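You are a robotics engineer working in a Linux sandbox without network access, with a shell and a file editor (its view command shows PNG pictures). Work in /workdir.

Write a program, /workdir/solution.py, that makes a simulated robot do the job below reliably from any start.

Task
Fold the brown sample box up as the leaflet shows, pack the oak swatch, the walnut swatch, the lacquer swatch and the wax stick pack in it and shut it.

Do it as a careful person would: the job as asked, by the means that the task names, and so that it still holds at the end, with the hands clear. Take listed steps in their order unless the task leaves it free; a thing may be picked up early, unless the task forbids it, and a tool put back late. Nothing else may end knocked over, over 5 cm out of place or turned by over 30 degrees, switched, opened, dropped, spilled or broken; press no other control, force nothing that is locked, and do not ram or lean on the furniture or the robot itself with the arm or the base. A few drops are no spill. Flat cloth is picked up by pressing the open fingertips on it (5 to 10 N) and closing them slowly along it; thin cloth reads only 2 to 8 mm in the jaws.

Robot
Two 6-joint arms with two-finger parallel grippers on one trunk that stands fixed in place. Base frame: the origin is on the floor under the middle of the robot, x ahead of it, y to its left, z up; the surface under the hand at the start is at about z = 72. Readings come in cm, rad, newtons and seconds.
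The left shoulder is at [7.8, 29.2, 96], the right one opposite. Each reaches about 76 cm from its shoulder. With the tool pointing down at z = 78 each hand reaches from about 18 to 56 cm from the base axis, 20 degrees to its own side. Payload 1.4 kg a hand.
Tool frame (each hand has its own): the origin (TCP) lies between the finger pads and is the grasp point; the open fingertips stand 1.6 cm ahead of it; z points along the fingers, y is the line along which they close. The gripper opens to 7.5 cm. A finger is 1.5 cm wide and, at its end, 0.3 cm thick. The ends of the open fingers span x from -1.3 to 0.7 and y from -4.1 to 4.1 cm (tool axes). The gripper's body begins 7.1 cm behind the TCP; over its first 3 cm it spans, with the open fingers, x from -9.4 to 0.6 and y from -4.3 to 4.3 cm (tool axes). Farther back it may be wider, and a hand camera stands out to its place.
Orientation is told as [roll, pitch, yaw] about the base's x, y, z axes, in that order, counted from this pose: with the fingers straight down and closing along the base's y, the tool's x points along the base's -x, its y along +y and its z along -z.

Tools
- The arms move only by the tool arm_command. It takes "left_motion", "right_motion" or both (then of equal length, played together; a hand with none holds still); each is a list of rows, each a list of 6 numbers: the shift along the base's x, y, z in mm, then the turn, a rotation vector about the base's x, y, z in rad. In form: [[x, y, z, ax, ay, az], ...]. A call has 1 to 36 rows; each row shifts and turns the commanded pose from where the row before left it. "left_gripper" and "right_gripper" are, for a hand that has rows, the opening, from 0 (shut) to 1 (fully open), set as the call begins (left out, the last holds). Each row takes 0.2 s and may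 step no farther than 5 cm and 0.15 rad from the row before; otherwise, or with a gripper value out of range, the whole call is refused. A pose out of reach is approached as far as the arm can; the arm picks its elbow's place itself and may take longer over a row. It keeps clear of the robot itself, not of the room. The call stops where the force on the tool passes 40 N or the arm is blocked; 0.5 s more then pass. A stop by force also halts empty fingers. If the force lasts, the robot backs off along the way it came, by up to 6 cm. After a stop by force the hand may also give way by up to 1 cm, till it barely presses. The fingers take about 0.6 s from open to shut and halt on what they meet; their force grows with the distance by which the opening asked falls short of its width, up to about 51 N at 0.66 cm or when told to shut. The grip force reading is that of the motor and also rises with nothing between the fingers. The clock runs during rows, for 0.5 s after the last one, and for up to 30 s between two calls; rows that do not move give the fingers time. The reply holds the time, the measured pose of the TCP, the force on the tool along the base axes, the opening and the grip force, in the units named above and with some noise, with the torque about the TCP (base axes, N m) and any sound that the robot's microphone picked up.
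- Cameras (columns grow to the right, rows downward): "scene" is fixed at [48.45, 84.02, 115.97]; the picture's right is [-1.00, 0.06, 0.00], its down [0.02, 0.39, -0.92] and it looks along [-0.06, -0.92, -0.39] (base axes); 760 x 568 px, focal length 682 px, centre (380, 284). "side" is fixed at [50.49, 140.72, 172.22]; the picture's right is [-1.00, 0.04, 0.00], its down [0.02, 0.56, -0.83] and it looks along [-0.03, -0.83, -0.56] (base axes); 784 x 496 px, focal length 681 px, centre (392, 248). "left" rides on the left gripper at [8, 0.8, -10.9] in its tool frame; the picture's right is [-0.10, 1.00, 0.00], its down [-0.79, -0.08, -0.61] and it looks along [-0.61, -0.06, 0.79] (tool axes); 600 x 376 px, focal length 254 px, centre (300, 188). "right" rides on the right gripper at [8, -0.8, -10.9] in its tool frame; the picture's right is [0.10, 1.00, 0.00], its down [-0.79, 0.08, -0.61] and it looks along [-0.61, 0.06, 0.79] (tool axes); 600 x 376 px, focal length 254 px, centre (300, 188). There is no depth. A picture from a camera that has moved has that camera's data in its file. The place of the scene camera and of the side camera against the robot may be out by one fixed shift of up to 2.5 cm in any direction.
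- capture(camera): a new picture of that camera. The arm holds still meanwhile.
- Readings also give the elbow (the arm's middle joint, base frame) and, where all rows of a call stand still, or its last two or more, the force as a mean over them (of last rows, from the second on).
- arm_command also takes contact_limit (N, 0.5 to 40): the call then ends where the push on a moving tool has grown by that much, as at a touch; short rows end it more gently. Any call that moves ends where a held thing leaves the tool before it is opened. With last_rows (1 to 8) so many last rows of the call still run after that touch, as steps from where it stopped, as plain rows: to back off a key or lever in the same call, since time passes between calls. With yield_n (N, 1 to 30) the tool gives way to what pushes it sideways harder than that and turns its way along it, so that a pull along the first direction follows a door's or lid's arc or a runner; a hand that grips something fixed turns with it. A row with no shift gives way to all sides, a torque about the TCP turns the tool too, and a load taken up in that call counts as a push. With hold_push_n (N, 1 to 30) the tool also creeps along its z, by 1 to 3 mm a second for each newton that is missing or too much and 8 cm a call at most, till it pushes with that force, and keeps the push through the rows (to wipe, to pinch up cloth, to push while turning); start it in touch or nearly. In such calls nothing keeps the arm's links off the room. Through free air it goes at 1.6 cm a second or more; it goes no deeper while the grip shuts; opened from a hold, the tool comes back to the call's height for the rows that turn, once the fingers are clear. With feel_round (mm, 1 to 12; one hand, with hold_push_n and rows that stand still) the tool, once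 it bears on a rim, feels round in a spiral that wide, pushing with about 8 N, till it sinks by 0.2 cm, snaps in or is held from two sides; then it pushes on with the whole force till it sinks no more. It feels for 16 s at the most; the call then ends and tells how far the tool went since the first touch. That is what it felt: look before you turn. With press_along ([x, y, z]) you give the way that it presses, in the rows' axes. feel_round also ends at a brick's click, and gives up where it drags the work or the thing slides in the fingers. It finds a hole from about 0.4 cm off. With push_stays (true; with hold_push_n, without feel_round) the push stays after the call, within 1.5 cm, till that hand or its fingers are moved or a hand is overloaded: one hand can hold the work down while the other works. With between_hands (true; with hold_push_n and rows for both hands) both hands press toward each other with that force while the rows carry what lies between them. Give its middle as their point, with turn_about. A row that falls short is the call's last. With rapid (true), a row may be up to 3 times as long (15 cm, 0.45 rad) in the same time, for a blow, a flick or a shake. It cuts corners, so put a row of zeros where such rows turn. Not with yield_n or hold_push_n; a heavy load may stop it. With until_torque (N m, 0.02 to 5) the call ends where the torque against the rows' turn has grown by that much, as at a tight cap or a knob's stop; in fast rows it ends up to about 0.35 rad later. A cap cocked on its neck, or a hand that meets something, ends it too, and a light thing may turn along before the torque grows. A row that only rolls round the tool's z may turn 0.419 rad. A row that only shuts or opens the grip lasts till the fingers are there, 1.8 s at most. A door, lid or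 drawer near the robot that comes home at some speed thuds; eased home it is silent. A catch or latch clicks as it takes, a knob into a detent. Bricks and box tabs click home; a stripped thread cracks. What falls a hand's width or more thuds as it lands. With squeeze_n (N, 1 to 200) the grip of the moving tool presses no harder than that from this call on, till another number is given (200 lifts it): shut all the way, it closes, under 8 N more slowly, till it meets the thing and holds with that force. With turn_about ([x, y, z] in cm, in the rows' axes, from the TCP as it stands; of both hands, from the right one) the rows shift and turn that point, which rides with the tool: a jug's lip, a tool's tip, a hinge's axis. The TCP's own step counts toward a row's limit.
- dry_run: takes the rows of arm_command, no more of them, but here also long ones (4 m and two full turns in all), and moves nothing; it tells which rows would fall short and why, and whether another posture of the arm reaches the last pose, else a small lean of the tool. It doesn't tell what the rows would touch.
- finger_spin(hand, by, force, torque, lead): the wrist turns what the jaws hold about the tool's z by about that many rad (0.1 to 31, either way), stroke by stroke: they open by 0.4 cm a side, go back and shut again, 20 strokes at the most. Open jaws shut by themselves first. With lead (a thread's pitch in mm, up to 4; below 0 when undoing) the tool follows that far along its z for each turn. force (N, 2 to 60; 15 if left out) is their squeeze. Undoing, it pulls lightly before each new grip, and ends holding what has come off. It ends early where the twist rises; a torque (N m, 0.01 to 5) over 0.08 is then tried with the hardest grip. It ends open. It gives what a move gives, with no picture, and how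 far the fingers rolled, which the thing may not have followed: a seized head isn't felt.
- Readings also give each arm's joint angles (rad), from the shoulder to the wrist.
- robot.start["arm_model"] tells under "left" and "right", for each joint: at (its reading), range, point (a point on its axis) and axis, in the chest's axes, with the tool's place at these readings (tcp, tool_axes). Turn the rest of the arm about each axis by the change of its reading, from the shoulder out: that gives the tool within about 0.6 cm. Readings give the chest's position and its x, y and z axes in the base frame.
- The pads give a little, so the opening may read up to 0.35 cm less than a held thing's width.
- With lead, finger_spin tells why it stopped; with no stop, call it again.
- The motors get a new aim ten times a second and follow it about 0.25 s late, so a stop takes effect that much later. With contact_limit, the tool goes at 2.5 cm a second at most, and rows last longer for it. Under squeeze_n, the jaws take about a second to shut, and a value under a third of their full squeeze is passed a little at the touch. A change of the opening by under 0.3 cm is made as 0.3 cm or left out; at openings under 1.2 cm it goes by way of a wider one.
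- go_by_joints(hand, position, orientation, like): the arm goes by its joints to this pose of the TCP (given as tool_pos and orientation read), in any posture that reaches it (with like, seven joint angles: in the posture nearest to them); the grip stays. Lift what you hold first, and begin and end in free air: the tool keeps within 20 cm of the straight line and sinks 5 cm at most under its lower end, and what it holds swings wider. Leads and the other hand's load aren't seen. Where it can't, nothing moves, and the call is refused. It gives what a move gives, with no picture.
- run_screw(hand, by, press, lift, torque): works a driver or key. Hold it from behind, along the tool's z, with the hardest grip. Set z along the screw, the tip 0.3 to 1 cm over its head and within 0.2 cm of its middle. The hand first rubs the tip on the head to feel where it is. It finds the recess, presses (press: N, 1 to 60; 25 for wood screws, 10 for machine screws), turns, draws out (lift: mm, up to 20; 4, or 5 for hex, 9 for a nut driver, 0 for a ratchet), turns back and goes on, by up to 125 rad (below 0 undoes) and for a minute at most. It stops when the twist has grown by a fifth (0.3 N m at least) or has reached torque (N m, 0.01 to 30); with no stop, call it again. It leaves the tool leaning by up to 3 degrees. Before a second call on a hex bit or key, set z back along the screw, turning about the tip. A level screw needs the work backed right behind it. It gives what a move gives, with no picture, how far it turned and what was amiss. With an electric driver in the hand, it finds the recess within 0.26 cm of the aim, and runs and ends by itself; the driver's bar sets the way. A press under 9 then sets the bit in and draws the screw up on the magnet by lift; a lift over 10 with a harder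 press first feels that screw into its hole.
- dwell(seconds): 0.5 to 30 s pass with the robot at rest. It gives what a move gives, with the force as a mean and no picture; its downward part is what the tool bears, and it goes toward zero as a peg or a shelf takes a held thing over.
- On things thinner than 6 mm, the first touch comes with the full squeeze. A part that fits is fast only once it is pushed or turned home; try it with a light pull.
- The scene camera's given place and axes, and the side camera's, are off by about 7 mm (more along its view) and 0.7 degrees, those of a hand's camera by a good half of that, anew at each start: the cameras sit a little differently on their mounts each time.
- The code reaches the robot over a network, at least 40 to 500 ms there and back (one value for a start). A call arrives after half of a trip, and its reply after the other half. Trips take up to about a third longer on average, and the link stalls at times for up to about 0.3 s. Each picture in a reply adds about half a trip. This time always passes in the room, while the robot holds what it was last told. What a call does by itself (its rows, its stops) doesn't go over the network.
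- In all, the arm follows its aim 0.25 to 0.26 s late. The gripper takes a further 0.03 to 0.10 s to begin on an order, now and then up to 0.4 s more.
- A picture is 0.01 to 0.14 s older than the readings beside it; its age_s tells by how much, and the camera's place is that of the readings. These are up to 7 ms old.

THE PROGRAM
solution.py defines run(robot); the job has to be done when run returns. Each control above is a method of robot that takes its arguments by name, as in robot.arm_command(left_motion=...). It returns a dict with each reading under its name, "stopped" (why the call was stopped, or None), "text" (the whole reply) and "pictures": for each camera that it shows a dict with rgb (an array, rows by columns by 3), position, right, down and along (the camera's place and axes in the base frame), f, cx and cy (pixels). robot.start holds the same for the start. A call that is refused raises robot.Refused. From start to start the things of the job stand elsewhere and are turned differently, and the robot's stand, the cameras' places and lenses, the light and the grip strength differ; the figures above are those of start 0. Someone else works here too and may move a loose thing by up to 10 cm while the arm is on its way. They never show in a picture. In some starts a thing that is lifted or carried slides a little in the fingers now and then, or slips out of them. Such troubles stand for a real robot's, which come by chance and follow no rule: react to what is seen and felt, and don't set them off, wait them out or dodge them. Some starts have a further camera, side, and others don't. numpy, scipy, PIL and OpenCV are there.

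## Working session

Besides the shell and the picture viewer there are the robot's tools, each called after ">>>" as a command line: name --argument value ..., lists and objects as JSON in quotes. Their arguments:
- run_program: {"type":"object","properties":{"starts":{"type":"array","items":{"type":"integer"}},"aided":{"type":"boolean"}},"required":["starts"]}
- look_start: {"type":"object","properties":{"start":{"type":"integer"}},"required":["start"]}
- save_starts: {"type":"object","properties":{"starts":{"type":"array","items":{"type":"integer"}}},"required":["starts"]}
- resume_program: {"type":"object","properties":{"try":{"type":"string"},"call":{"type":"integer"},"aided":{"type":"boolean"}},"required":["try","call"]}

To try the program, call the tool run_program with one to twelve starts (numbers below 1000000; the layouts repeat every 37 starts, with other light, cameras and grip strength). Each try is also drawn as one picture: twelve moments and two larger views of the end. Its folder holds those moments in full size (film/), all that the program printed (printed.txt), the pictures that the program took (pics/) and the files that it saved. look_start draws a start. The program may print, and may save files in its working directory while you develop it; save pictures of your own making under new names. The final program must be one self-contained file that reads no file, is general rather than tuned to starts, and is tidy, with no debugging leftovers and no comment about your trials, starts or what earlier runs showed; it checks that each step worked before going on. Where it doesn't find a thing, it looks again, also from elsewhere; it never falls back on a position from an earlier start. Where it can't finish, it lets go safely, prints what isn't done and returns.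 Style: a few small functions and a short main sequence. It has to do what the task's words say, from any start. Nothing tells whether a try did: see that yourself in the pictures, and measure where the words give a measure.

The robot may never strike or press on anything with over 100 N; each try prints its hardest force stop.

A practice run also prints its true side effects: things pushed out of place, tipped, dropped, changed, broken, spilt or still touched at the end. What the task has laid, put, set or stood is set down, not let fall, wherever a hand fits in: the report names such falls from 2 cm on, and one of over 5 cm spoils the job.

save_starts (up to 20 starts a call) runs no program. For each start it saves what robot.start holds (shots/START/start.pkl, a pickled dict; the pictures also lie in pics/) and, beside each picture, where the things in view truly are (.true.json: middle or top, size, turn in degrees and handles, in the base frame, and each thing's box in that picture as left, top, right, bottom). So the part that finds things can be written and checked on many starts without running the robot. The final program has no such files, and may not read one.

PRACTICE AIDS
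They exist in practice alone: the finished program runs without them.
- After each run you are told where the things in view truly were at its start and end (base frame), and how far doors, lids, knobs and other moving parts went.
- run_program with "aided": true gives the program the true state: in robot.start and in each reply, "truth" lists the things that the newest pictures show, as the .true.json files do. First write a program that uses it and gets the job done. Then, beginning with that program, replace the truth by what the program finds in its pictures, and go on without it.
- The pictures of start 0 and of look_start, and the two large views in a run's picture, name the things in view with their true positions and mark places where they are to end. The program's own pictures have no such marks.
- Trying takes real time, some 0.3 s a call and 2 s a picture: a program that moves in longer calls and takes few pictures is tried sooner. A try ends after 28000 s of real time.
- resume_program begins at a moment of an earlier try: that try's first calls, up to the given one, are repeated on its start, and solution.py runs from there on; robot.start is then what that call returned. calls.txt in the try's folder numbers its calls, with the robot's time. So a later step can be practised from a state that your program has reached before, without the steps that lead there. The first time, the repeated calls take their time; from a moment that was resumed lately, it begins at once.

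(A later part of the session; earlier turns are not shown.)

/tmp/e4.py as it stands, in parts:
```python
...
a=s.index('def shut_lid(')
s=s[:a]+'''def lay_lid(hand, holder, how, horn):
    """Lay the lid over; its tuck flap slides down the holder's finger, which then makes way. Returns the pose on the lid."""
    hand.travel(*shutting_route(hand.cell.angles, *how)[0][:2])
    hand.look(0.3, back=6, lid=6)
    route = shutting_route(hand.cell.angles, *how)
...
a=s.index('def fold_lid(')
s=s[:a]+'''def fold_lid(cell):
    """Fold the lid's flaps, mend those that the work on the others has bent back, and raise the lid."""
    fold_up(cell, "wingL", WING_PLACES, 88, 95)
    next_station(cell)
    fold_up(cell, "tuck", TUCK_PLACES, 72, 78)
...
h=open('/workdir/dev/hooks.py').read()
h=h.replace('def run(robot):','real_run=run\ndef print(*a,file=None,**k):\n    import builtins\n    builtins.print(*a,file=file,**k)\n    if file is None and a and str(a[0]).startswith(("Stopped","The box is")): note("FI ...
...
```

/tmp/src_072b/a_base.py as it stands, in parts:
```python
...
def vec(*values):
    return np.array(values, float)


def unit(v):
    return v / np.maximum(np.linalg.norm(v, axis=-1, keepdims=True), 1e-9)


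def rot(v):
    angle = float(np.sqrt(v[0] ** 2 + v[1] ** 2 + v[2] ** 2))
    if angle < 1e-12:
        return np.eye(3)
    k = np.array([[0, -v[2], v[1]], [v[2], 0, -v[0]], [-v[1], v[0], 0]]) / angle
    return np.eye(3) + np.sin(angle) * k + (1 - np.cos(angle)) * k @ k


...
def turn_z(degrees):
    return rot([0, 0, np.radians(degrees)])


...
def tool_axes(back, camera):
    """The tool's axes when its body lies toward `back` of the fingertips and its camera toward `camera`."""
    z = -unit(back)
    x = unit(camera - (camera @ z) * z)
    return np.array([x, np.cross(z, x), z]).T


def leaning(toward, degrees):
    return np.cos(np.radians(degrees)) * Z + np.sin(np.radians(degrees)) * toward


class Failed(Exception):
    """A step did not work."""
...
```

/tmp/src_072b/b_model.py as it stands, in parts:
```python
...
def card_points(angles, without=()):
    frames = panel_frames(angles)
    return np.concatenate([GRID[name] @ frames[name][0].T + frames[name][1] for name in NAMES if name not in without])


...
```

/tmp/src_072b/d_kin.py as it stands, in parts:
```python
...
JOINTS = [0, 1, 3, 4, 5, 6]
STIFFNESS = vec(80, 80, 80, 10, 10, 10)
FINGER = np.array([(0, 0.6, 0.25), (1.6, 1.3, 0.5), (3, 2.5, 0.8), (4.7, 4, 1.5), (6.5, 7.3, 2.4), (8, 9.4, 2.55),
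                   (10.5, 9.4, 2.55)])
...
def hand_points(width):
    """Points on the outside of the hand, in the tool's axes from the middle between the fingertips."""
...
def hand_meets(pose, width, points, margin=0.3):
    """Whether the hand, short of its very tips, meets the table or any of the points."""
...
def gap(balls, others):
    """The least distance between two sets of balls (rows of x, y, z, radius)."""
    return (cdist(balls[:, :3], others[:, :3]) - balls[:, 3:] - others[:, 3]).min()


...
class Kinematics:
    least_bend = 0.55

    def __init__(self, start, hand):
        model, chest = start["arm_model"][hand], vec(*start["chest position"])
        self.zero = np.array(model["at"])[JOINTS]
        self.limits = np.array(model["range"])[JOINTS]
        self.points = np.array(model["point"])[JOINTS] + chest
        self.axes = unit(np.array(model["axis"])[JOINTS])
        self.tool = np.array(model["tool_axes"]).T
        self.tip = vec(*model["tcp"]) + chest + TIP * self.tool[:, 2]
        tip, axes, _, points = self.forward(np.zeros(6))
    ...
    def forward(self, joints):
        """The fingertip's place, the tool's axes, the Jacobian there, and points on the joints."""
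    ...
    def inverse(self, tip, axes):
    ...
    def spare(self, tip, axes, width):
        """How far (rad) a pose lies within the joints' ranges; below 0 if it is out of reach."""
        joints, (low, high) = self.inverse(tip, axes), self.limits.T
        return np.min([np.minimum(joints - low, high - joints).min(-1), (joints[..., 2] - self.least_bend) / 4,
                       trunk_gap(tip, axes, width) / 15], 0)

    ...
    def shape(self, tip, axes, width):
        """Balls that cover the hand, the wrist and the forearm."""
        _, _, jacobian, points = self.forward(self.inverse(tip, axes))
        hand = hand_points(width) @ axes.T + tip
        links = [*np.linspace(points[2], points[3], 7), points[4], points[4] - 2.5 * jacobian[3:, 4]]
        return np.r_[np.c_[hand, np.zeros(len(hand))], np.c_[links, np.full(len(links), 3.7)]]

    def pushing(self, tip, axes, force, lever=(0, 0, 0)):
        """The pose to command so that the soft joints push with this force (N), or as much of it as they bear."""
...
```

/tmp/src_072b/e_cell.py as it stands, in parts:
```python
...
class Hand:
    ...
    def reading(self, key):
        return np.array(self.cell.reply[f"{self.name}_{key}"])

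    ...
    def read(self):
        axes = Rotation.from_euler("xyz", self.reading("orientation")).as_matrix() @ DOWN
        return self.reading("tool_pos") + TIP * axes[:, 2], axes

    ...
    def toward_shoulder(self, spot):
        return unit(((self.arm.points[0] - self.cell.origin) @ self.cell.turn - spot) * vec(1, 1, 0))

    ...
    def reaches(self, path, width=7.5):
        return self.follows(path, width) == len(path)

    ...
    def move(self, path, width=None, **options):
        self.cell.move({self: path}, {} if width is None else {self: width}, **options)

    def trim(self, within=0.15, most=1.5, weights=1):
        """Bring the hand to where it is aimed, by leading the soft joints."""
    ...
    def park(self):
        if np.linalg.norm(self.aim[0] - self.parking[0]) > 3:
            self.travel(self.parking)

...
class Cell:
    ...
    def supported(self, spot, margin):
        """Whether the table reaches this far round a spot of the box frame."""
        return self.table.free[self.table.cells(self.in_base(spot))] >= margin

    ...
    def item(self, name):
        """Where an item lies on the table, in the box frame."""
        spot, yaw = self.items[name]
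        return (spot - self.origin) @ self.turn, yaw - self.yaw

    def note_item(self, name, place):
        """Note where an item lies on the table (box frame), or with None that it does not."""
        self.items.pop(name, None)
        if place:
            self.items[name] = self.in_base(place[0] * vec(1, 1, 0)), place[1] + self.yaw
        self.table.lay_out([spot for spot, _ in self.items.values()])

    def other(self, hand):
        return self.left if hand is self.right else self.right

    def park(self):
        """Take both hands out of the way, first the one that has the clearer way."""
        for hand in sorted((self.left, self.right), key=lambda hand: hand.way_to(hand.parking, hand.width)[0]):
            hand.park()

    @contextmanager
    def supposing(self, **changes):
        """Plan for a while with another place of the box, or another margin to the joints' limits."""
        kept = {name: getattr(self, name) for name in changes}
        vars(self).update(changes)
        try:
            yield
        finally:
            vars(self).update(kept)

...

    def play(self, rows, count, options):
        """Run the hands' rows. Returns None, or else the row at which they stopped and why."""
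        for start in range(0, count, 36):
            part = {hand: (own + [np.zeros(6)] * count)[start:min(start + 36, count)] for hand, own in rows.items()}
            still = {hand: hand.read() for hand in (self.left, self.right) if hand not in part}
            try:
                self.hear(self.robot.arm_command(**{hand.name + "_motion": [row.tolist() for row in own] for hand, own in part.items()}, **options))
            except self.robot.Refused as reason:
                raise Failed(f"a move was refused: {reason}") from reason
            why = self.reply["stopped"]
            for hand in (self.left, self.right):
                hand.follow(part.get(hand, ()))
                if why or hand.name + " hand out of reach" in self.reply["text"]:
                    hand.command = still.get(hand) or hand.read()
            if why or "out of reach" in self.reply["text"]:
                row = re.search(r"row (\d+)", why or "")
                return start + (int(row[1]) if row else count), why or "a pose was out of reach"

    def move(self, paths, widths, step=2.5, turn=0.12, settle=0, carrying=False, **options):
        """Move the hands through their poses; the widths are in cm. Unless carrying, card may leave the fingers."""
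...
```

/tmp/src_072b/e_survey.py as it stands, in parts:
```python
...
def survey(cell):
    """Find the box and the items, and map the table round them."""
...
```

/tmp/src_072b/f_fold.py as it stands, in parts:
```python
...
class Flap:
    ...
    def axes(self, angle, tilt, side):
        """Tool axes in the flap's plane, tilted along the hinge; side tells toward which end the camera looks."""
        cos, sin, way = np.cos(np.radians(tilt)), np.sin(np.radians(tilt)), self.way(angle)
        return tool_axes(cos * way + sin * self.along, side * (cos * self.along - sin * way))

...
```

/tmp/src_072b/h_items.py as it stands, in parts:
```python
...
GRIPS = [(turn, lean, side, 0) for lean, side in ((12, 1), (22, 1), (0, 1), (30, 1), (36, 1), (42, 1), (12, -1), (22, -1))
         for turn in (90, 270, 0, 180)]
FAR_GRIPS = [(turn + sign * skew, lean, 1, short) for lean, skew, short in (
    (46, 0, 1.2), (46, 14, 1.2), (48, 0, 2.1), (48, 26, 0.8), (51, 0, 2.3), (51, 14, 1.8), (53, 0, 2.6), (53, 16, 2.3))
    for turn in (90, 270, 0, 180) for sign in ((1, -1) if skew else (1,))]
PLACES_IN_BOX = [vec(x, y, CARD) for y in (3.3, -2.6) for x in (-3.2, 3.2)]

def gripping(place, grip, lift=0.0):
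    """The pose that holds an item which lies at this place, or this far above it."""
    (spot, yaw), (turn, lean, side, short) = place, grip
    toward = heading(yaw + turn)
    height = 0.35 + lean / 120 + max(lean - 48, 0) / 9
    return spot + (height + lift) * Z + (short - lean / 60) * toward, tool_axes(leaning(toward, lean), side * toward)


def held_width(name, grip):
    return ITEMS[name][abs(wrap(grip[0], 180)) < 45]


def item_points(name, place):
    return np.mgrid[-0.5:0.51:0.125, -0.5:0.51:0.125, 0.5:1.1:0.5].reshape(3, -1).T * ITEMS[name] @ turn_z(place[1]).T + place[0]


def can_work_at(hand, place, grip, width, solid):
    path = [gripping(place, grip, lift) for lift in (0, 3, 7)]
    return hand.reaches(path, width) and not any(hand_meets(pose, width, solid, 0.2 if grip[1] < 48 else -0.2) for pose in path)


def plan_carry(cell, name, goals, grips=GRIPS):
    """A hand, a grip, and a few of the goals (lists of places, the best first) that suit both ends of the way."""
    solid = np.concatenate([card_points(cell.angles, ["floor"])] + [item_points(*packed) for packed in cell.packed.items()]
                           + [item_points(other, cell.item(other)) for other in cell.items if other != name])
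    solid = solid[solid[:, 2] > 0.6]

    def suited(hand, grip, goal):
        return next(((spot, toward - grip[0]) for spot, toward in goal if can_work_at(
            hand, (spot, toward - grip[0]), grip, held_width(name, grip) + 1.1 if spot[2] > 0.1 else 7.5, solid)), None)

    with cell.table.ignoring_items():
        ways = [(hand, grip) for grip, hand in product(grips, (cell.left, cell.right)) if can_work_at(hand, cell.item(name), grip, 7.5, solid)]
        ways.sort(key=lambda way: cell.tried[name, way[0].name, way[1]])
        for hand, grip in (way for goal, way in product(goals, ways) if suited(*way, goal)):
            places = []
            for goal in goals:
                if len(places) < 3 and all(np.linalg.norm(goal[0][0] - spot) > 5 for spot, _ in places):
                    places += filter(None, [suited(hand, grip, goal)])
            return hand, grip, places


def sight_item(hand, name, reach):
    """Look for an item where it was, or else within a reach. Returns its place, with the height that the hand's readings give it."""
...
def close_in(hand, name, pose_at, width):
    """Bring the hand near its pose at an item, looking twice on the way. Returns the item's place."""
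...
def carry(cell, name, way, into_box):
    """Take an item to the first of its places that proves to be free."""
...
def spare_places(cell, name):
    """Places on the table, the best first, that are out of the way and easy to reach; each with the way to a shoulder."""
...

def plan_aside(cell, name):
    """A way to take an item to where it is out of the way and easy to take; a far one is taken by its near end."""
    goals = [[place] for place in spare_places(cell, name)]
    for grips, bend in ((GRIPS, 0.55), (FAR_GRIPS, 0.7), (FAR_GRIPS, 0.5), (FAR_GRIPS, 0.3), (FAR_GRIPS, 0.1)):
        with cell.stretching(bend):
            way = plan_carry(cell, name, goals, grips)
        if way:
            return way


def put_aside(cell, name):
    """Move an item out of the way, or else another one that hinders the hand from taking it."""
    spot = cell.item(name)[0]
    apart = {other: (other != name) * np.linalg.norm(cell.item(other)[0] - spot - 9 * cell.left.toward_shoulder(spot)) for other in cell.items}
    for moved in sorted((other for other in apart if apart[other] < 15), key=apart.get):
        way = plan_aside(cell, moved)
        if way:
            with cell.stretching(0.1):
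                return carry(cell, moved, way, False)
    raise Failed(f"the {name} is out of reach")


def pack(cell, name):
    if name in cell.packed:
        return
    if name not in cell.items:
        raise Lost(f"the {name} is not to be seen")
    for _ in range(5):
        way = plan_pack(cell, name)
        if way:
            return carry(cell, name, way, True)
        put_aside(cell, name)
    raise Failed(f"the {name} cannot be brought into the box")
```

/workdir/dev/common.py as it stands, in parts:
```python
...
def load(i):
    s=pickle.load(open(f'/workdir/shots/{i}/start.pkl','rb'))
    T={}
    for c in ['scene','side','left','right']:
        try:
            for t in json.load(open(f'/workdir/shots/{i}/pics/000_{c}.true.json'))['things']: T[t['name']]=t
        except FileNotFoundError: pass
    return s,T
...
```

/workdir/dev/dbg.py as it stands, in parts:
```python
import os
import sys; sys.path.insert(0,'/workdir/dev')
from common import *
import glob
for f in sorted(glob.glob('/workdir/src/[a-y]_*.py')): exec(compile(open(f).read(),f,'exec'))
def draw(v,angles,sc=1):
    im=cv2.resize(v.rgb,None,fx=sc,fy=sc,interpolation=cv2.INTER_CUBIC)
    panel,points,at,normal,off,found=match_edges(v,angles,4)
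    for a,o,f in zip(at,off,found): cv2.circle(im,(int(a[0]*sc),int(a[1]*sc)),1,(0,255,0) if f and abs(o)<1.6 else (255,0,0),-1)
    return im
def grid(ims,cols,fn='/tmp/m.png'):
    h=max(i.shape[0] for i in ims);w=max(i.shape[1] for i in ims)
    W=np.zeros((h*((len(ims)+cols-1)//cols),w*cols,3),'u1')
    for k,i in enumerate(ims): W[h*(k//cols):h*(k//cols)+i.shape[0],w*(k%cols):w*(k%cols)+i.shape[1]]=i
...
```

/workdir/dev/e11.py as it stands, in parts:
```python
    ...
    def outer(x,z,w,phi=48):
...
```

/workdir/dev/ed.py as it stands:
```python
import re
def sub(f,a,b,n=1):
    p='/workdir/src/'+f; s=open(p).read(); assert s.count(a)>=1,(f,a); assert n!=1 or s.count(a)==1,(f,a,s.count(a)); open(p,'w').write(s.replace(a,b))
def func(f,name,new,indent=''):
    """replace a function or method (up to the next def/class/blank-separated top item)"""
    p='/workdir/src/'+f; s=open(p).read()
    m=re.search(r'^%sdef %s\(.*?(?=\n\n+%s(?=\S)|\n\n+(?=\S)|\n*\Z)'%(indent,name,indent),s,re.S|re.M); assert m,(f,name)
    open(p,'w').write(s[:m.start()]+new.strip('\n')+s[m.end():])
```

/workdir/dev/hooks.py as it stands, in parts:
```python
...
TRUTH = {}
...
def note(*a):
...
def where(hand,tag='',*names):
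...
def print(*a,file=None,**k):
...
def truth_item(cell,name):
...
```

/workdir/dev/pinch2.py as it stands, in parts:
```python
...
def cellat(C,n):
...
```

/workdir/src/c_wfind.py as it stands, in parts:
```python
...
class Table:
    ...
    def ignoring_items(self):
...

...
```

View /tmp/m.png

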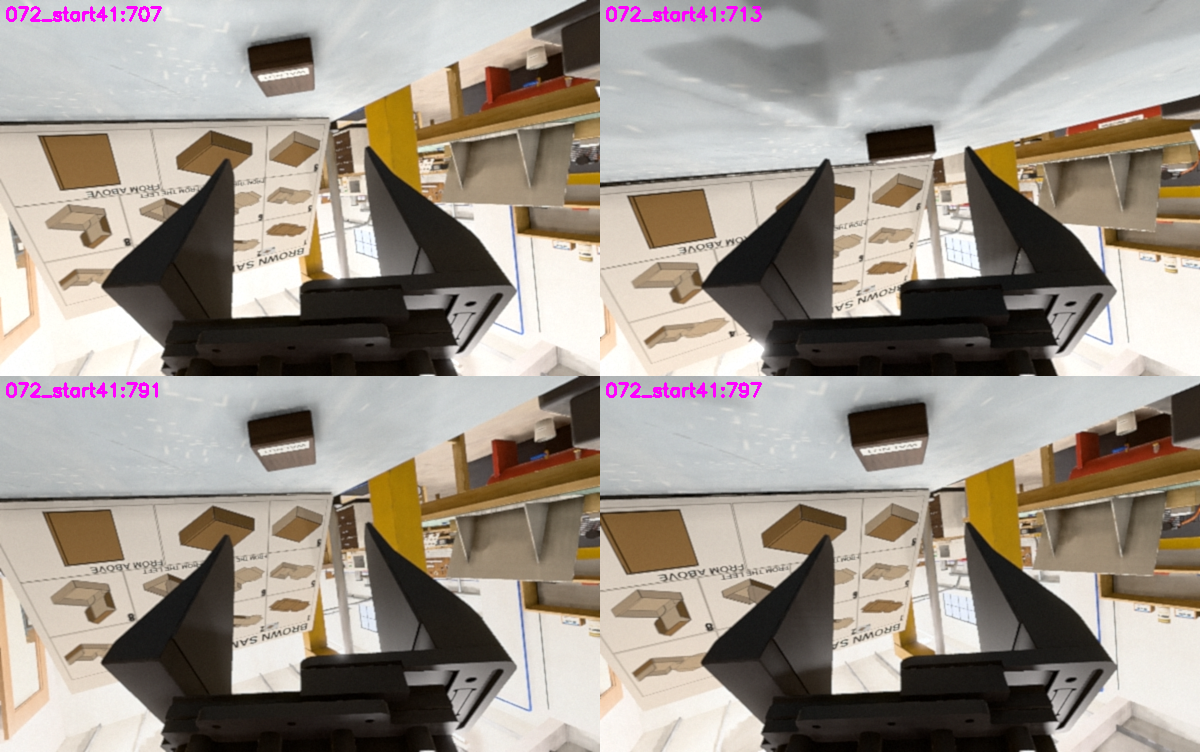

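```bash
cd /workdir; cat > /tmp/t2.py <<'EOF'
import sys,pickle
exec(open('/workdir/dev/pinch2.py').read().split("if __name__")[0])
C=pickle.load(open('/workdir/runs/072_start41/cps.pkl','rb'))
cell=cellat(C,704); h=cell.left; a=h.arm
print(a.limits.round(2).tolist(),a.links.round(1).tolist())
t=unit(vec(76,13.6,0)-a.points[0]*vec(1,1,0))
for lean in (42,46,50,53,56,60,64):
  o=[]
  for roll in (0,45,-45,90,-90):
    tow=-t; axes=tool_axes(leaning(tow,lean),tow)@rot([0,0,np.radians(roll)])
    z=2.0 if roll else .35+lean/120+max(lean-48,0)/9
    rs=np.arange(55,85,.25); tips=a.points[0]*vec(1,1,0)+rs[:,None]*t+(72+z)*Z
    J=a.inverse(tips,np.array([axes]*len(rs)))
    low=z+(hand_points(0)[hand_points(0)[:,2]<-2]@axes[2]).min()
    o.append('roll%d: %.1f/%.1f low %.1f'%(roll,rs[J[:,2]>.9].max(),rs[J[:,2]>.55].max(),low))
  print(lean,*o,sep=' | ')
print(J[60].round(2))
EOF
python3 /tmp/t2.py
```

```text
[[-2.58, 3.02], [-1.54, 2.06], [0.03, 3.05], [-1.54, 1.54], [0.03, 3.11], [-2.06, 2.06]] [[2.0, 4.1], [0.0, 26.4], [-6.0, 24.5], [-0.0, 7.4]]
42 | roll0: 64.5/66.8 low 2.5 | roll45: 65.5/67.5 low 3.6 | roll-45: 65.5/67.5 low 3.6 | roll90: 67.5/69.8 low 3.7 | roll-90: 67.5/69.8 low 3.7
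46 | roll0: 66.0/68.2 low 1.9 | roll45: 66.8/69.0 low 3.4 | roll-45: 66.8/69.0 low 3.4 | roll90: 68.8/71.0 low 3.5 | roll-90: 68.8/71.0 low 3.5
50 | roll0: 67.5/69.5 low 1.0 | roll45: 68.2/70.2 low 3.2 | roll-45: 68.2/70.2 low 3.2 | roll90: 69.8/72.0 low 3.3 | roll-90: 69.8/72.0 low 3.3
53 | roll0: 68.5/70.5 low 0.5 | roll45: 69.0/71.2 low 2.6 | roll-45: 69.0/71.2 low 2.6 | roll90: 70.5/72.8 low 3.2 | roll-90: 70.5/72.8 low 3.2
56 | roll0: 69.2/71.5 low 0.0 | roll45: 69.8/72.0 low 1.8 | roll-45: 69.8/72.0 low 1.8 | roll90: 71.2/73.5 low 3.0 | roll-90: 71.2/73.5 low 3.0
60 | roll0: 70.5/72.5 low -0.6 | roll45: 70.8/73.0 low 0.7 | roll-45: 70.8/73.0 low 0.7 | roll90: 71.8/74.0 low 2.6 | roll-90: 71.8/74.0 low 2.6
64 | roll0: 71.5/73.5 low -1.2 | roll45: 71.8/73.8 low -0.3 | roll-45: 71.8/73.8 low -0.3 | roll90: 72.5/74.5 low 1.9 | roll-90: 72.5/74.5 low 1.9
[ 0.15  1.36  1.15 -0.48  1.5   1.53]
```

```bash
cd /workdir; python3 - <<'EOF'
exec(open('/workdir/dev/ed.py').read())
sub('h_items.py','''    (46, 0, 1.2), (46, 14, 1.2), (48, 0, 2.1), (48, 26, 0.8), (51, 0, 2.3), (51, 14, 1.8), (53, 0, 2.6), (53, 16, 2.3))
''','''    (46, 0, 1.2), (46, 14, 1.2), (48, 0, 1.8), (48, 26, 0.8))
''')
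sub('h_items.py','''    height = 0.35 + lean / 120 + max(lean - 48, 0) / 9
    return spot + (height + lift) * Z''','''    return spot + (0.35 + lean / 120 + lift) * Z''')
sub('h_items.py','hand_meets(pose, width, solid, 0.2 if grip[1] < 48 else -0.2)','hand_meets(pose, width, solid, 0.2)')
func('h_items.py','plan_carry','''def solid_points(cell, but):
    """Points of the standing card and of all the items but one."""
    solid = np.concatenate([card_points(cell.angles, ["floor"])] + [item_points(*packed) for packed in cell.packed.items()]
                           + [item_points(other, cell.item(other)) for other in cell.items if other != but])
    return solid[solid[:, 2] > 0.6]


def plan_carry(cell, name, goals, grips=GRIPS):
    """A hand, a grip, and a few of the goals (lists of places, the best first) that suit both ends of the way."""
    solid = solid_points(cell, name)

    def suited(hand, grip, goal):
        return next(((spot, toward - grip[0]) for spot, toward in goal if can_work_at(
            hand, (spot, toward - grip[0]), grip, held_width(name, grip) + 1.1 if spot[2] > 0.1 else 7.5, solid)), None)

    with cell.table.ignoring_items():
        ways = [(hand, grip) for grip, hand in product(grips, (cell.left, cell.right)) if can_work_at(hand, cell.item(name), grip, 7.5, solid)]
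        ways.sort(key=lambda way: cell.tried[name, way[0].name, way[1]] + cell.tried[name, way[1][1]])
        for hand, grip in (way for goal, way in product(goals, ways) if suited(*way, goal)):
            places = []
            for goal in goals:
                if len(places) < 3 and all(np.linalg.norm(goal[0][0] - spot) > 5 for spot, _ in places):
                    places += filter(None, [suited(hand, grip, goal)])
            return hand, grip, places
''')
func('h_items.py','plan_aside','''def plan_aside(cell, name):
    """A way to take an item to where it is out of the way and easy to take; a far one is taken by its near end."""
    goals = [[place] for place in spare_places(cell, name)]
    return plan_carry(cell, name, goals) or cell.tried[name] < 2 and plan_carry(cell, name, goals, FAR_GRIPS)


def drawing(place, way, lift=0.0, pull=0.0):
    """The pose that puts the shut fingertips on an item's top; the hand lies low, with its camera to one side."""
    toward, lean, side = way
    return place[0] + (2 + lift) * Z + (0.8 + pull) * toward, tool_axes(leaning(toward, lean), side * np.cross(Z, toward))


def plan_draw(cell, name):
    """A hand and a way to draw a far item nearer, along free table."""
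    place, solid = cell.item(name), solid_points(cell, name)
    hand = min((cell.left, cell.right), key=lambda hand: np.linalg.norm(hand.arm.points[0] - cell.items[name][0]))
    for swing, lean, side in product((0, 12, -12, 24, -24, 36, -36), (56, 62), (1, -1)):
        way = turn_z(swing) @ hand.toward_shoulder(place[0]), lean, side
        path = [drawing(place, way, lift, pull) for lift, pull in ((4, -0.5), (0, -0.5), (0, 4), (0, DRAW))]
        track = place[0] + np.outer((DRAW / 2, DRAW), way[0])
        with cell.table.ignoring_items():
            if hand.reaches(path, 0) and not any(hand_meets(pose, 0, solid, 0.2) for pose in path) \\
                    and cdist(track[:, :2], solid[:, :2]).min() > 3.5 and cell.supported(track[1], 3):
                return hand, way


def draw_near(cell, name, hand, way):
    """Press on a far item's top and draw it toward the shoulder."""
    note("--- draw", name, hand.name, *way)  # dev
    cell.other(hand).park()
    spot, yaw = place = close_in(hand, name, partial(drawing, way=way), 0)
    with suppress(FellShort):
        hand.move([drawing(place, way, 1.2)], step=0.8)
        hand.trim(0.3)
        hand.move([drawing(place, way), hand.pushing(drawing(place, way), -6 * Z)], step=0.8, settle=1)
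    where(hand, "on", "-"), note(truth_item(cell, name), spot)  # dev
    hand.move([hand.pushing(drawing(place, way, 0, pull), -6 * Z) for pull in np.linspace(1, DRAW, 10)], settle=1)
    where(hand, "drawn", "-"), note(truth_item(cell, name))  # dev
    cell.note_item(name, (spot + DRAW * way[0], yaw))
    hand.move([drawing(place, way, lift, DRAW + back) for lift, back in ((0, 0), (2.5, 0), (5, 4))], step=1.5)
    with suppress(Moved):
        sight_item(hand, name, 14)
''')
func('h_items.py','put_aside','''def put_aside(cell, name):
    """Move an item out of the way, or else another one that hinders the hand from taking it."""
    spot = cell.item(name)[0]
    apart = {other: (other != name) * np.linalg.norm(cell.item(other)[0] - spot - 9 * cell.left.toward_shoulder(spot)) for other in cell.items}
    for moved in sorted((other for other in apart if apart[other] < 15), key=apart.get):
        way = plan_aside(cell, moved)
        if way:
            return carry(cell, moved, way, False)
        way = cell.items[moved][0][0] > 55 and plan_draw(cell, moved)
        if way:
            return draw_near(cell, moved, *way)
    raise Failed(f"the {name} is out of reach")
''')
sub('h_items.py','PLACES_IN_BOX = ','DRAW = 10\nPLACES_IN_BOX = ')
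s=open('src/e_cell.py').read()
a=s.index('    @contextmanager\n    def stretching'); b=s.index('    def play(')
open('src/e_cell.py','w').write(s[:a]+s[b:])
sub('d_kin.py','''    least_bend = 0.55

''','')
sub('d_kin.py','(joints[..., 2] - self.least_bend) / 4','(joints[..., 2] - 0.55) / 4')
sub('d_kin.py','''"""Balls that cover the hand, the wrist and the forearm."""''','''"""Balls that cover the hand and the arm; the forearm stands off to the outside of the elbow."""''')
sub('d_kin.py','''        links = [*np.linspace(points[2], points[3], 7), points[4], points[4] - 2.5 * jacobian[3:, 4]]
''','''        knee = points[2] + 5 * unit(np.cross(points[3] - points[2], jacobian[3:, 2]))
        links = [*np.linspace(points[1], points[2], 7), *np.linspace(knee, points[3], 7), points[4], points[4] - 2.5 * jacobian[3:, 4]]
''')
EOF
cat > /tmp/t2.py <<'EOF'
import sys,pickle
exec(open('/workdir/dev/pinch2.py').read().split("if __name__")[0])
C=pickle.load(open('/workdir/runs/072_start40/cps.pkl','rb'))
np.set_printoptions(precision=1,suppress=True)
for n in (378,379,381,433):
    cell=cellat(C,n)
    S=[h.arm.shape(*h.read(),round(h.width,1)) for h in (cell.left,cell.right)]
    D=cdist(S[0][:,:3],S[1][:,:3])-S[0][:,3:]-S[1][:,3]; i,k=np.unravel_index(D.argmin(),D.shape)
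    print('gap',D.min(),i-len(S[0]),k-len(S[1]),S[0][i],S[1][k])
print(S[0][-10:-7],S[1][-10:-7])
# smallest gaps in all runs, and contacts
for d in sorted(glob.glob('/workdir/runs/07[12]*')):
    C=pickle.load(open(d+'/cps.pkl','rb')); L=open(d+'/log.txt').read(); bad={int(x) for x in re.findall(r'TXT (\d+) .*(?:other arm|arm leant)',L)}
    o=[]
    for n in C:
        if n=='table' : continue
        cell=cellat(C,n)
        if max(h.read()[0][2] for h in (cell.left,cell.right))>95 and n not in bad: continue
        S=[h.arm.shape(*h.read(),round(h.width,1)) for h in (cell.left,cell.right)]
        g=gap(S[0][-16:],S[1][-16:])
        if g<4 or n in bad: o.append((round(float(g),1),n,'*'*(n in bad)))
    print(d[14:],*['%s@%d%s'%x for x in sorted(o)[:4]],'| bad',*['%s@%d'%x[:2] for x in o if x[2]][:5])
EOF
python3 /tmp/t2.py
```

```text
gap 12.77469240077873 -2 -16 [ 23.5 -19.5  90.4   3.7] [  7.8 -30.9  96.    3.7]
gap 2.5894519377103986 -4 -11 [ 20.3 -10.4  99.    3.7] [ 22.3 -16.4 106.8   3.7]
gap 2.566941488543586 -4 -11 [ 20.3 -10.4  99.    3.7] [ 22.3 -16.4 106.7   3.7]
gap 2.7323032727037617 -4 -11 [ 20.6 -10.3  98.8   3.7] [ 22.1 -16.3 106.8   3.7]
[[ 14.4   6.7 109.4   3.7]
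 [ 15.3   4.2 113.6   3.7]
 [ 16.4   1.3 110.6   3.7]] [[ 25.  -13.8 109.    3.7]
 [ 25.2 -13.6 114.    3.7]
 [ 28.3 -10.9 113.    3.7]]
071_start0 3.5@269 3.5@270 | bad
071_start10 | bad
071_start12 | bad
071_start14 2.0@655* 2.0@656* 2.0@657* 2.0@658* | bad 2.7@636 2.7@637 2.7@638 2.7@639 2.7@640
071_start17 | bad
071_start22 | bad
071_start26 3.5@204 3.5@205 | bad
071_start29 | bad
071_start3 3.7@399 | bad
071_start34 8.8@67* 8.8@69* 8.8@70* 8.8@71* | bad 10.9@63 10.9@64 11.0@65 8.8@67 8.8@69
071_start4 | bad
071_start6 48.1@703* 48.1@704* 49.1@705* | bad 48.1@703 48.1@704 49.1@705
072_start39 | bad
072_start40 2.4@409* 2.5@406* 2.5@407* 2.5@408* | bad 2.6@379 2.6@380 2.6@381 2.6@382 2.6@383
072_start41 49.6@555* 50.0@553* 50.0@554* | bad 50.0@553 50.0@554 49.6@555
072_start42 48.4@658* 49.1@656* 49.1@657* | bad 49.1@656 49.1@657 48.4@658
072_start49 3.0@675* 3.0@676* 3.0@677* 3.0@678 | bad 3.0@675 3.0@676 3.0@677
072_start51 3.0@196 3.0@197 48.2@574* 49.0@572* | bad 49.0@572 49.0@573 48.2@574
072_start54 | bad
072_start59 | bad
072_start63 3.6@167 3.7@166 | bad
072_start66 41.6@79* 50.6@80* | bad 41.6@79 50.6@80
072_start67 2.2@135 2.2@136 | bad
072_start71 | bad
```

```bash
cd /workdir; grep -h "leant\|would meet" runs/072_start{41,42,49,51,66}/log.txt runs/071_start{6,34}/log.txt | cut -c1-170 | awk '!s[$3 $4 $5 $6 $7 int($2/20)]++'; for a in "072_start41 548 556" "072_start42 652 659" "072_start51 568 575" "072_start66 76 81" "072_start49 668 678"; do echo "== $a"; W=130 dev/part $a | grep -v TXT; done
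```

```text
TXT 553 the right forearm leant on something, up to 8 N
TXT 656 the right forearm leant on something, up to 14 N
TXT 675 left hand out of reach, approached as far as the arm can: row 22 (row 22: the arm would meet the other arm; short by 2.9 cm and 0.052 rad)
TXT 572 the right forearm leant on something, up to 11 N
TXT 79 the right forearm leant on something, up to 5 N
TXT 80 the right forearm leant on something, up to 5 N
TXT 703 the right forearm leant on something, up to 9 N
TXT 63 left hand out of reach, approached as far as the arm can: row 4 (row 4: the arm would meet the other arm; short by 0.8 cm and 0.017 rad)
TXT 81 left hand out of reach, approached as far as the arm can: row 1 (row 1: the arm would meet the other arm; short by 1.9 cm and 0.017 rad)
TXT 100 left hand out of reach, approached as far as the arm can: row 1 (row 1: the arm would meet the other arm; short by 1.8 cm and 0.035 rad)
TXT 624 the right forearm leant on something, up to 9 N
== 072_start41 548 556
  felt 548 0.55 -0.07 [2.52,-3.54,4.6]
  around 549 r tip [9.5,21.2,1.1] w 3.16 g 0 F [0,-1,0] wingR=28 boxerr [-0.4,0.0] -0.1
  gripped 550 r tip [8.2,21.4,2.1] w 0.22 g 52 F [-1,-2,5] wingR=55 boxerr [-1.4,0.1] 0.9
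  rolled 553 r tip [4.8,21.2,2.9] w 0.22 g 52 F [3,0,3] wingR=130 lid=-8 boxerr [-2.4,0.1] -1.1 tilt 1
  held 554 r tip [4.8,21.1,2.7] w 0.22 g 52 F [-1,0,3] wingR=130 lid=-8 boxerr [-2.7,0.0] -1.1
== 072_start42 652 659
  felt 651 0.55 -0.04 [3.3,-4.2,7.1]
  around 652 r tip [9.4,21.1,1.2] w 3.03 g 0 F [0,-1,0] wingR=26 boxerr [0.3,-1.2] 1.3
  gripped 653 r tip [8.1,21.3,2.3] w 0.21 g 54 F [1,1,7] wingR=52 boxerr [-1.1,-0.8] 1.3
  rolled 656 r tip [4.3,20.8,3.8] w 0.21 g 54 F [3,2,3] wingR=128 lid=-2 boxerr [-1.8,-1.2] 0.3 tilt 1
  held 657 r tip [4.3,20.7,3.7] w 0.21 g 54 F [-1,1,5] wingR=128 lid=-3 boxerr [-2.1,-1.4] -0.7
== 072_start51 568 575
  felt 567 0.55 0.08 [4.33,-5.42,10.3]
  around 568 r tip [9.8,21.1,1.2] w 3.04 g 0 F [0,0,-1] wingR=25 boxerr [-0.1,-0.8] 0.9
  gripped 569 r tip [8.8,21.3,2.2] w 0.23 g 55 F [1,-1,8] wingR=52 boxerr [-1.3,-0.5] 0.9
  rolled 572 r tip [4.9,20.9,3.2] w 0.19 g 55 F [0,0,2] wingR=128 lid=-2 boxerr [-2.3,-0.4] -4.1 tilt 1
  held 573 r tip [4.8,20.8,3.0] w 0.23 g 55 F [1,-1,3] wingR=128 lid=-2 boxerr [-2.6,-0.4] -4.1 tilt 1
== 072_start66 76 81
  rolled 78 r tip [5.8,-5.6,2.4] w 0.38 g 51 F [5,-2,11] sideR=146 boxerr [-0.9,-0.1] -0.5 tilt 4
  held 79 r tip [5.6,-5.5,1.5] w 0.22 g 51 F [2,-1,2] sideR=153 boxerr [-1.0,0.1] -1.5 tilt 3
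== 072_start49 668 678
--- raise left wingR 1.5 -30 1 -50 [-4.0,-1.0,0.3] 24 65 -45
look 669 r 0.69 off [0.1,-0.2,0.1] [2.5,2.1,-1.3] boxerr [0.0,0.3] 1.2 tuck 77/78 bearR 88/89 bearL 79/79
  felt 673 1.0 -0.12 [-0.53,1.15,3.5]
  holding 674 r tip [-4.2,-1.0,0.2] w 0.0 g 41 F [-1,-1,20]  boxerr [0.0,0.3] 1.2
  hazards left 2
  hazards left 2
  hazards left 2
!!! FAILED 677 raise_lid a pose was out of reach
```

```bash
cd /workdir; cat > /tmp/t2.py <<'EOF'
import sys,pickle
exec(open('/workdir/dev/pinch2.py').read().split("if __name__")[0])
np.set_printoptions(precision=1,suppress=True)
for r,n in (('072_start41',553),('072_start42',656),('072_start51',572),('072_start66',79),('071_start6',703),('072_start49',675),('071_start34',67),('072_start67',135),('072_start51',196)):
    C=pickle.load(open('/workdir/runs/%s/cps.pkl'%r,'rb')); cell=cellat(C,n)
    h=cell.right; j=h.reading('joint angles')[JOINTS]; tip,axes,jac,pts=h.arm.forward(j)
    print(r,n,'j',j,*pts[2:],'tip',tip,'x',axes[:,0])
    S=[h.arm.shape(*h.read(),round(h.width,1)) for h in (cell.left,cell.right)]
    D=cdist(S[0][:,:3],S[1][:,:3])-S[0][:,3:]-S[1][:,3]; i,k=np.unravel_index(D.argmin(),D.shape)
    if D.min()<20: print('   gap',D.min().round(1),i-len(S[0]),k-len(S[1]),S[0][i],S[1][k])
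EOF
python3 /tmp/t2.py; grep -h -B3 -A3 "leant" runs/072_start41/calls.txt | head -20
```

```text
072_start41 553 j [ 0.3  1.2  1.2  1.4  2.1 -1.5] [ 31.5 -21.9 105.1] [ 50.9 -15.8  90.3] [ 49.  -16.4  82.1] [ 44.7 -19.5  82.5] tip [ 40.8 -32.1  74.6] x [ 0.5 -0.8  0.4]
072_start42 656 j [ 0.3  1.2  1.2  1.5  2.  -1.5] [ 31.3 -20.8 104.6] [ 50.6 -13.9  90. ] [ 48.3 -14.7  82. ] [ 44.1 -17.9  82.6] tip [ 40.2 -30.7  75. ] x [ 0.6 -0.7  0.4]
072_start51 572 j [ 0.4  1.2  1.2  1.5  2.1 -1.5] [ 31.2 -20.7 104.8] [ 50.5 -13.6  90.2] [ 48.1 -14.5  82.2] [ 44.  -17.8  82.8] tip [ 40.5 -30.9  75.7] x [ 0.6 -0.7  0.4]
072_start66 79 j [0.6 1.3 1.2 1.5 2.4 1.2] [ 28.7 -14.3 102.4] [44.3 -3.4 86. ] [41.6 -5.3 78.3] [39.6 -9.9 79.9] tip [ 35.5 -23.2  73.4] x [-1.   0.  -0.1]
071_start6 703 j [ 0.3  1.2  1.3  1.4  2.1 -1.5] [ 31.5 -22.7 105.8] [ 50.6 -17.3  90.2] [ 48.5 -17.9  82.1] [ 44.2 -20.9  82.6] tip [ 40.2 -33.7  75. ] x [ 0.5 -0.7  0.4]
072_start49 675 j [ 0.3  0.8  1.8  0.4  1.2 -0.4] [ 26.1 -24.5 114.5] [ 44.2 -19.6  97.6] [ 49.1 -18.3  90.9] [ 45.5 -18.1  87. ] tip [ 43.1 -15.6  72.1] x [-0.7 -0.6 -0.3]
   gap 3.0 -2 -3 [ 40.  -10.   98.    3.7] [ 44.2 -19.6  97.6   3.7]
071_start34 67 j [-0.1 -0.1  1.8  1.4  1.6 -0.1] [  6.3 -30.  122.3] [ 31.4 -33.  123.5] [ 35.3 -33.4 116.1] [ 31.3 -33.  112.6] tip [ 26.9 -32.9  97.9] x [-1.  0.  0.]
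   gap 2.3 -2 -120 [ 23.  -24.   96.9   3.7] [ 26.3 -29.   97.9   0. ]
072_start67 135 j [ 0.7  0.7  1.8  0.8  1.6 -0.4] [ 21.3 -17.4 115.5] [35.7 -5.6 98.4] [37.2 -4.4 90.2] [33.7 -7.5 87.8] tip [ 29.6 -14.5  74.8] x [-0.4 -0.9  0.3]
   gap 2.2 -2 -1 [41.5  6.4 89.5  3.7] [39.1 -2.9 89.6  3.7]
072_start51 196 j [ 0.7  0.6  2.   0.6  1.6 -0.5] [ 18.9 -19.8 118.1] [ 32.8  -8.9 100.1] [35.5 -6.7 92.4] [32.2 -9.4 89.2] tip [ 29.7 -14.2  74.8] x [-0.4 -0.9  0.1]
   gap 3.0 -2 -1 [40.6  4.7 92.1  3.7] [37.4 -5.2 92.2  3.7]
```

```bash
cd /workdir; python3 - <<'EOF'
exec(open('/workdir/dev/ed.py').read())
sub('d_kin.py','np.c_[links, np.full(len(links), 3.7)]]','np.c_[links, LINK_RADII]]')
sub('d_kin.py','FINGER = np.array(','LINK_RADII = [5.8] * 7 + [4.2] * 6 + [5.2, 4.1, 3.7]\nFINGER = np.array(')
EOF
cat > dev/x20.py <<'EOF'
def job(robot):
    cell=Cell(robot); survey(cell)
    for _ in range(2):
        name=max(cell.items,key=lambda n: min(np.linalg.norm((cell.items[n][0]-h.arm.points[0])[:2]) for h in (cell.left,cell.right)))
        for k in range(3):
            way=plan_draw(cell,name)
            if way: break
            spot = cell.item(name)[0]
            other=min((o for o in cell.items if o!=name),key=lambda o: np.linalg.norm(cell.item(o)[0]-spot-9*cell.left.toward_shoulder(spot)))
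            put_aside(cell,other)
        note('before',name,TRUTH[name]['centre'],TRUTH[name]['yaw'])
        draw_near(cell,name,*way)
        note('after',name,TRUTH[name]['centre'],TRUTH[name]['yaw'],TRUTH[name]['call'])
    cell.park()
EOF
cat dev/dry; dev/mk2 dev/x20.py; dev/dry x20.py 41 12 2>&1 | tail; grep -h "^---\|Error" /tmp/fake/out41.txt /tmp/fake/out12.txt | head -20
```

```text
#!/bin/bash
# dry xN.py starts... : offline dry tests, summary
cd /workdir; f=$1; shift; export OMP_NUM_THREADS=1 OPENBLAS_NUM_THREADS=1
printf '%s\n' "$@" | xargs -P 2 -I{} sh -c "timeout 200 python3 dev/fake.py dev/$f {} > /tmp/fake/out{}.txt 2>&1"
for s in "$@"; do o=/tmp/fake/out$s.txt; echo "$s $(grep FINISHED $o) carry $(grep -c -e '--- carry' $o) steer $(grep -c -e '--- steer' $o) haz $(grep -c hazards $o) unr $(grep -c UNREACH $o) $(tail -1 $o) | $(grep -e '--- arrange' $o | cut -d' ' -f3 | tr '\n' ' ') | $(grep FAILED $o | head -1 | cut -c5-110)"; done
41  carry 0 steer 0 haz 0 unr 0 FileNotFoundError: [Errno 2] No such file or directory: '/workdir/shots/41/start.pkl' |  | 
12  carry 1 steer 0 haz 0 unr 0 1.5s |  | 
FileNotFoundError: [Errno 2] No such file or directory: '/workdir/shots/41/start.pkl'
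--- draw oak swatch left [0.95,-0.31,0.0] 56 1
--- carry lacquer swatch left 0 12 1 0 [-30.92,-14.99,0.0] -36.0 2
--- draw oak swatch left [0.83,-0.56,0.0] 56 1
```

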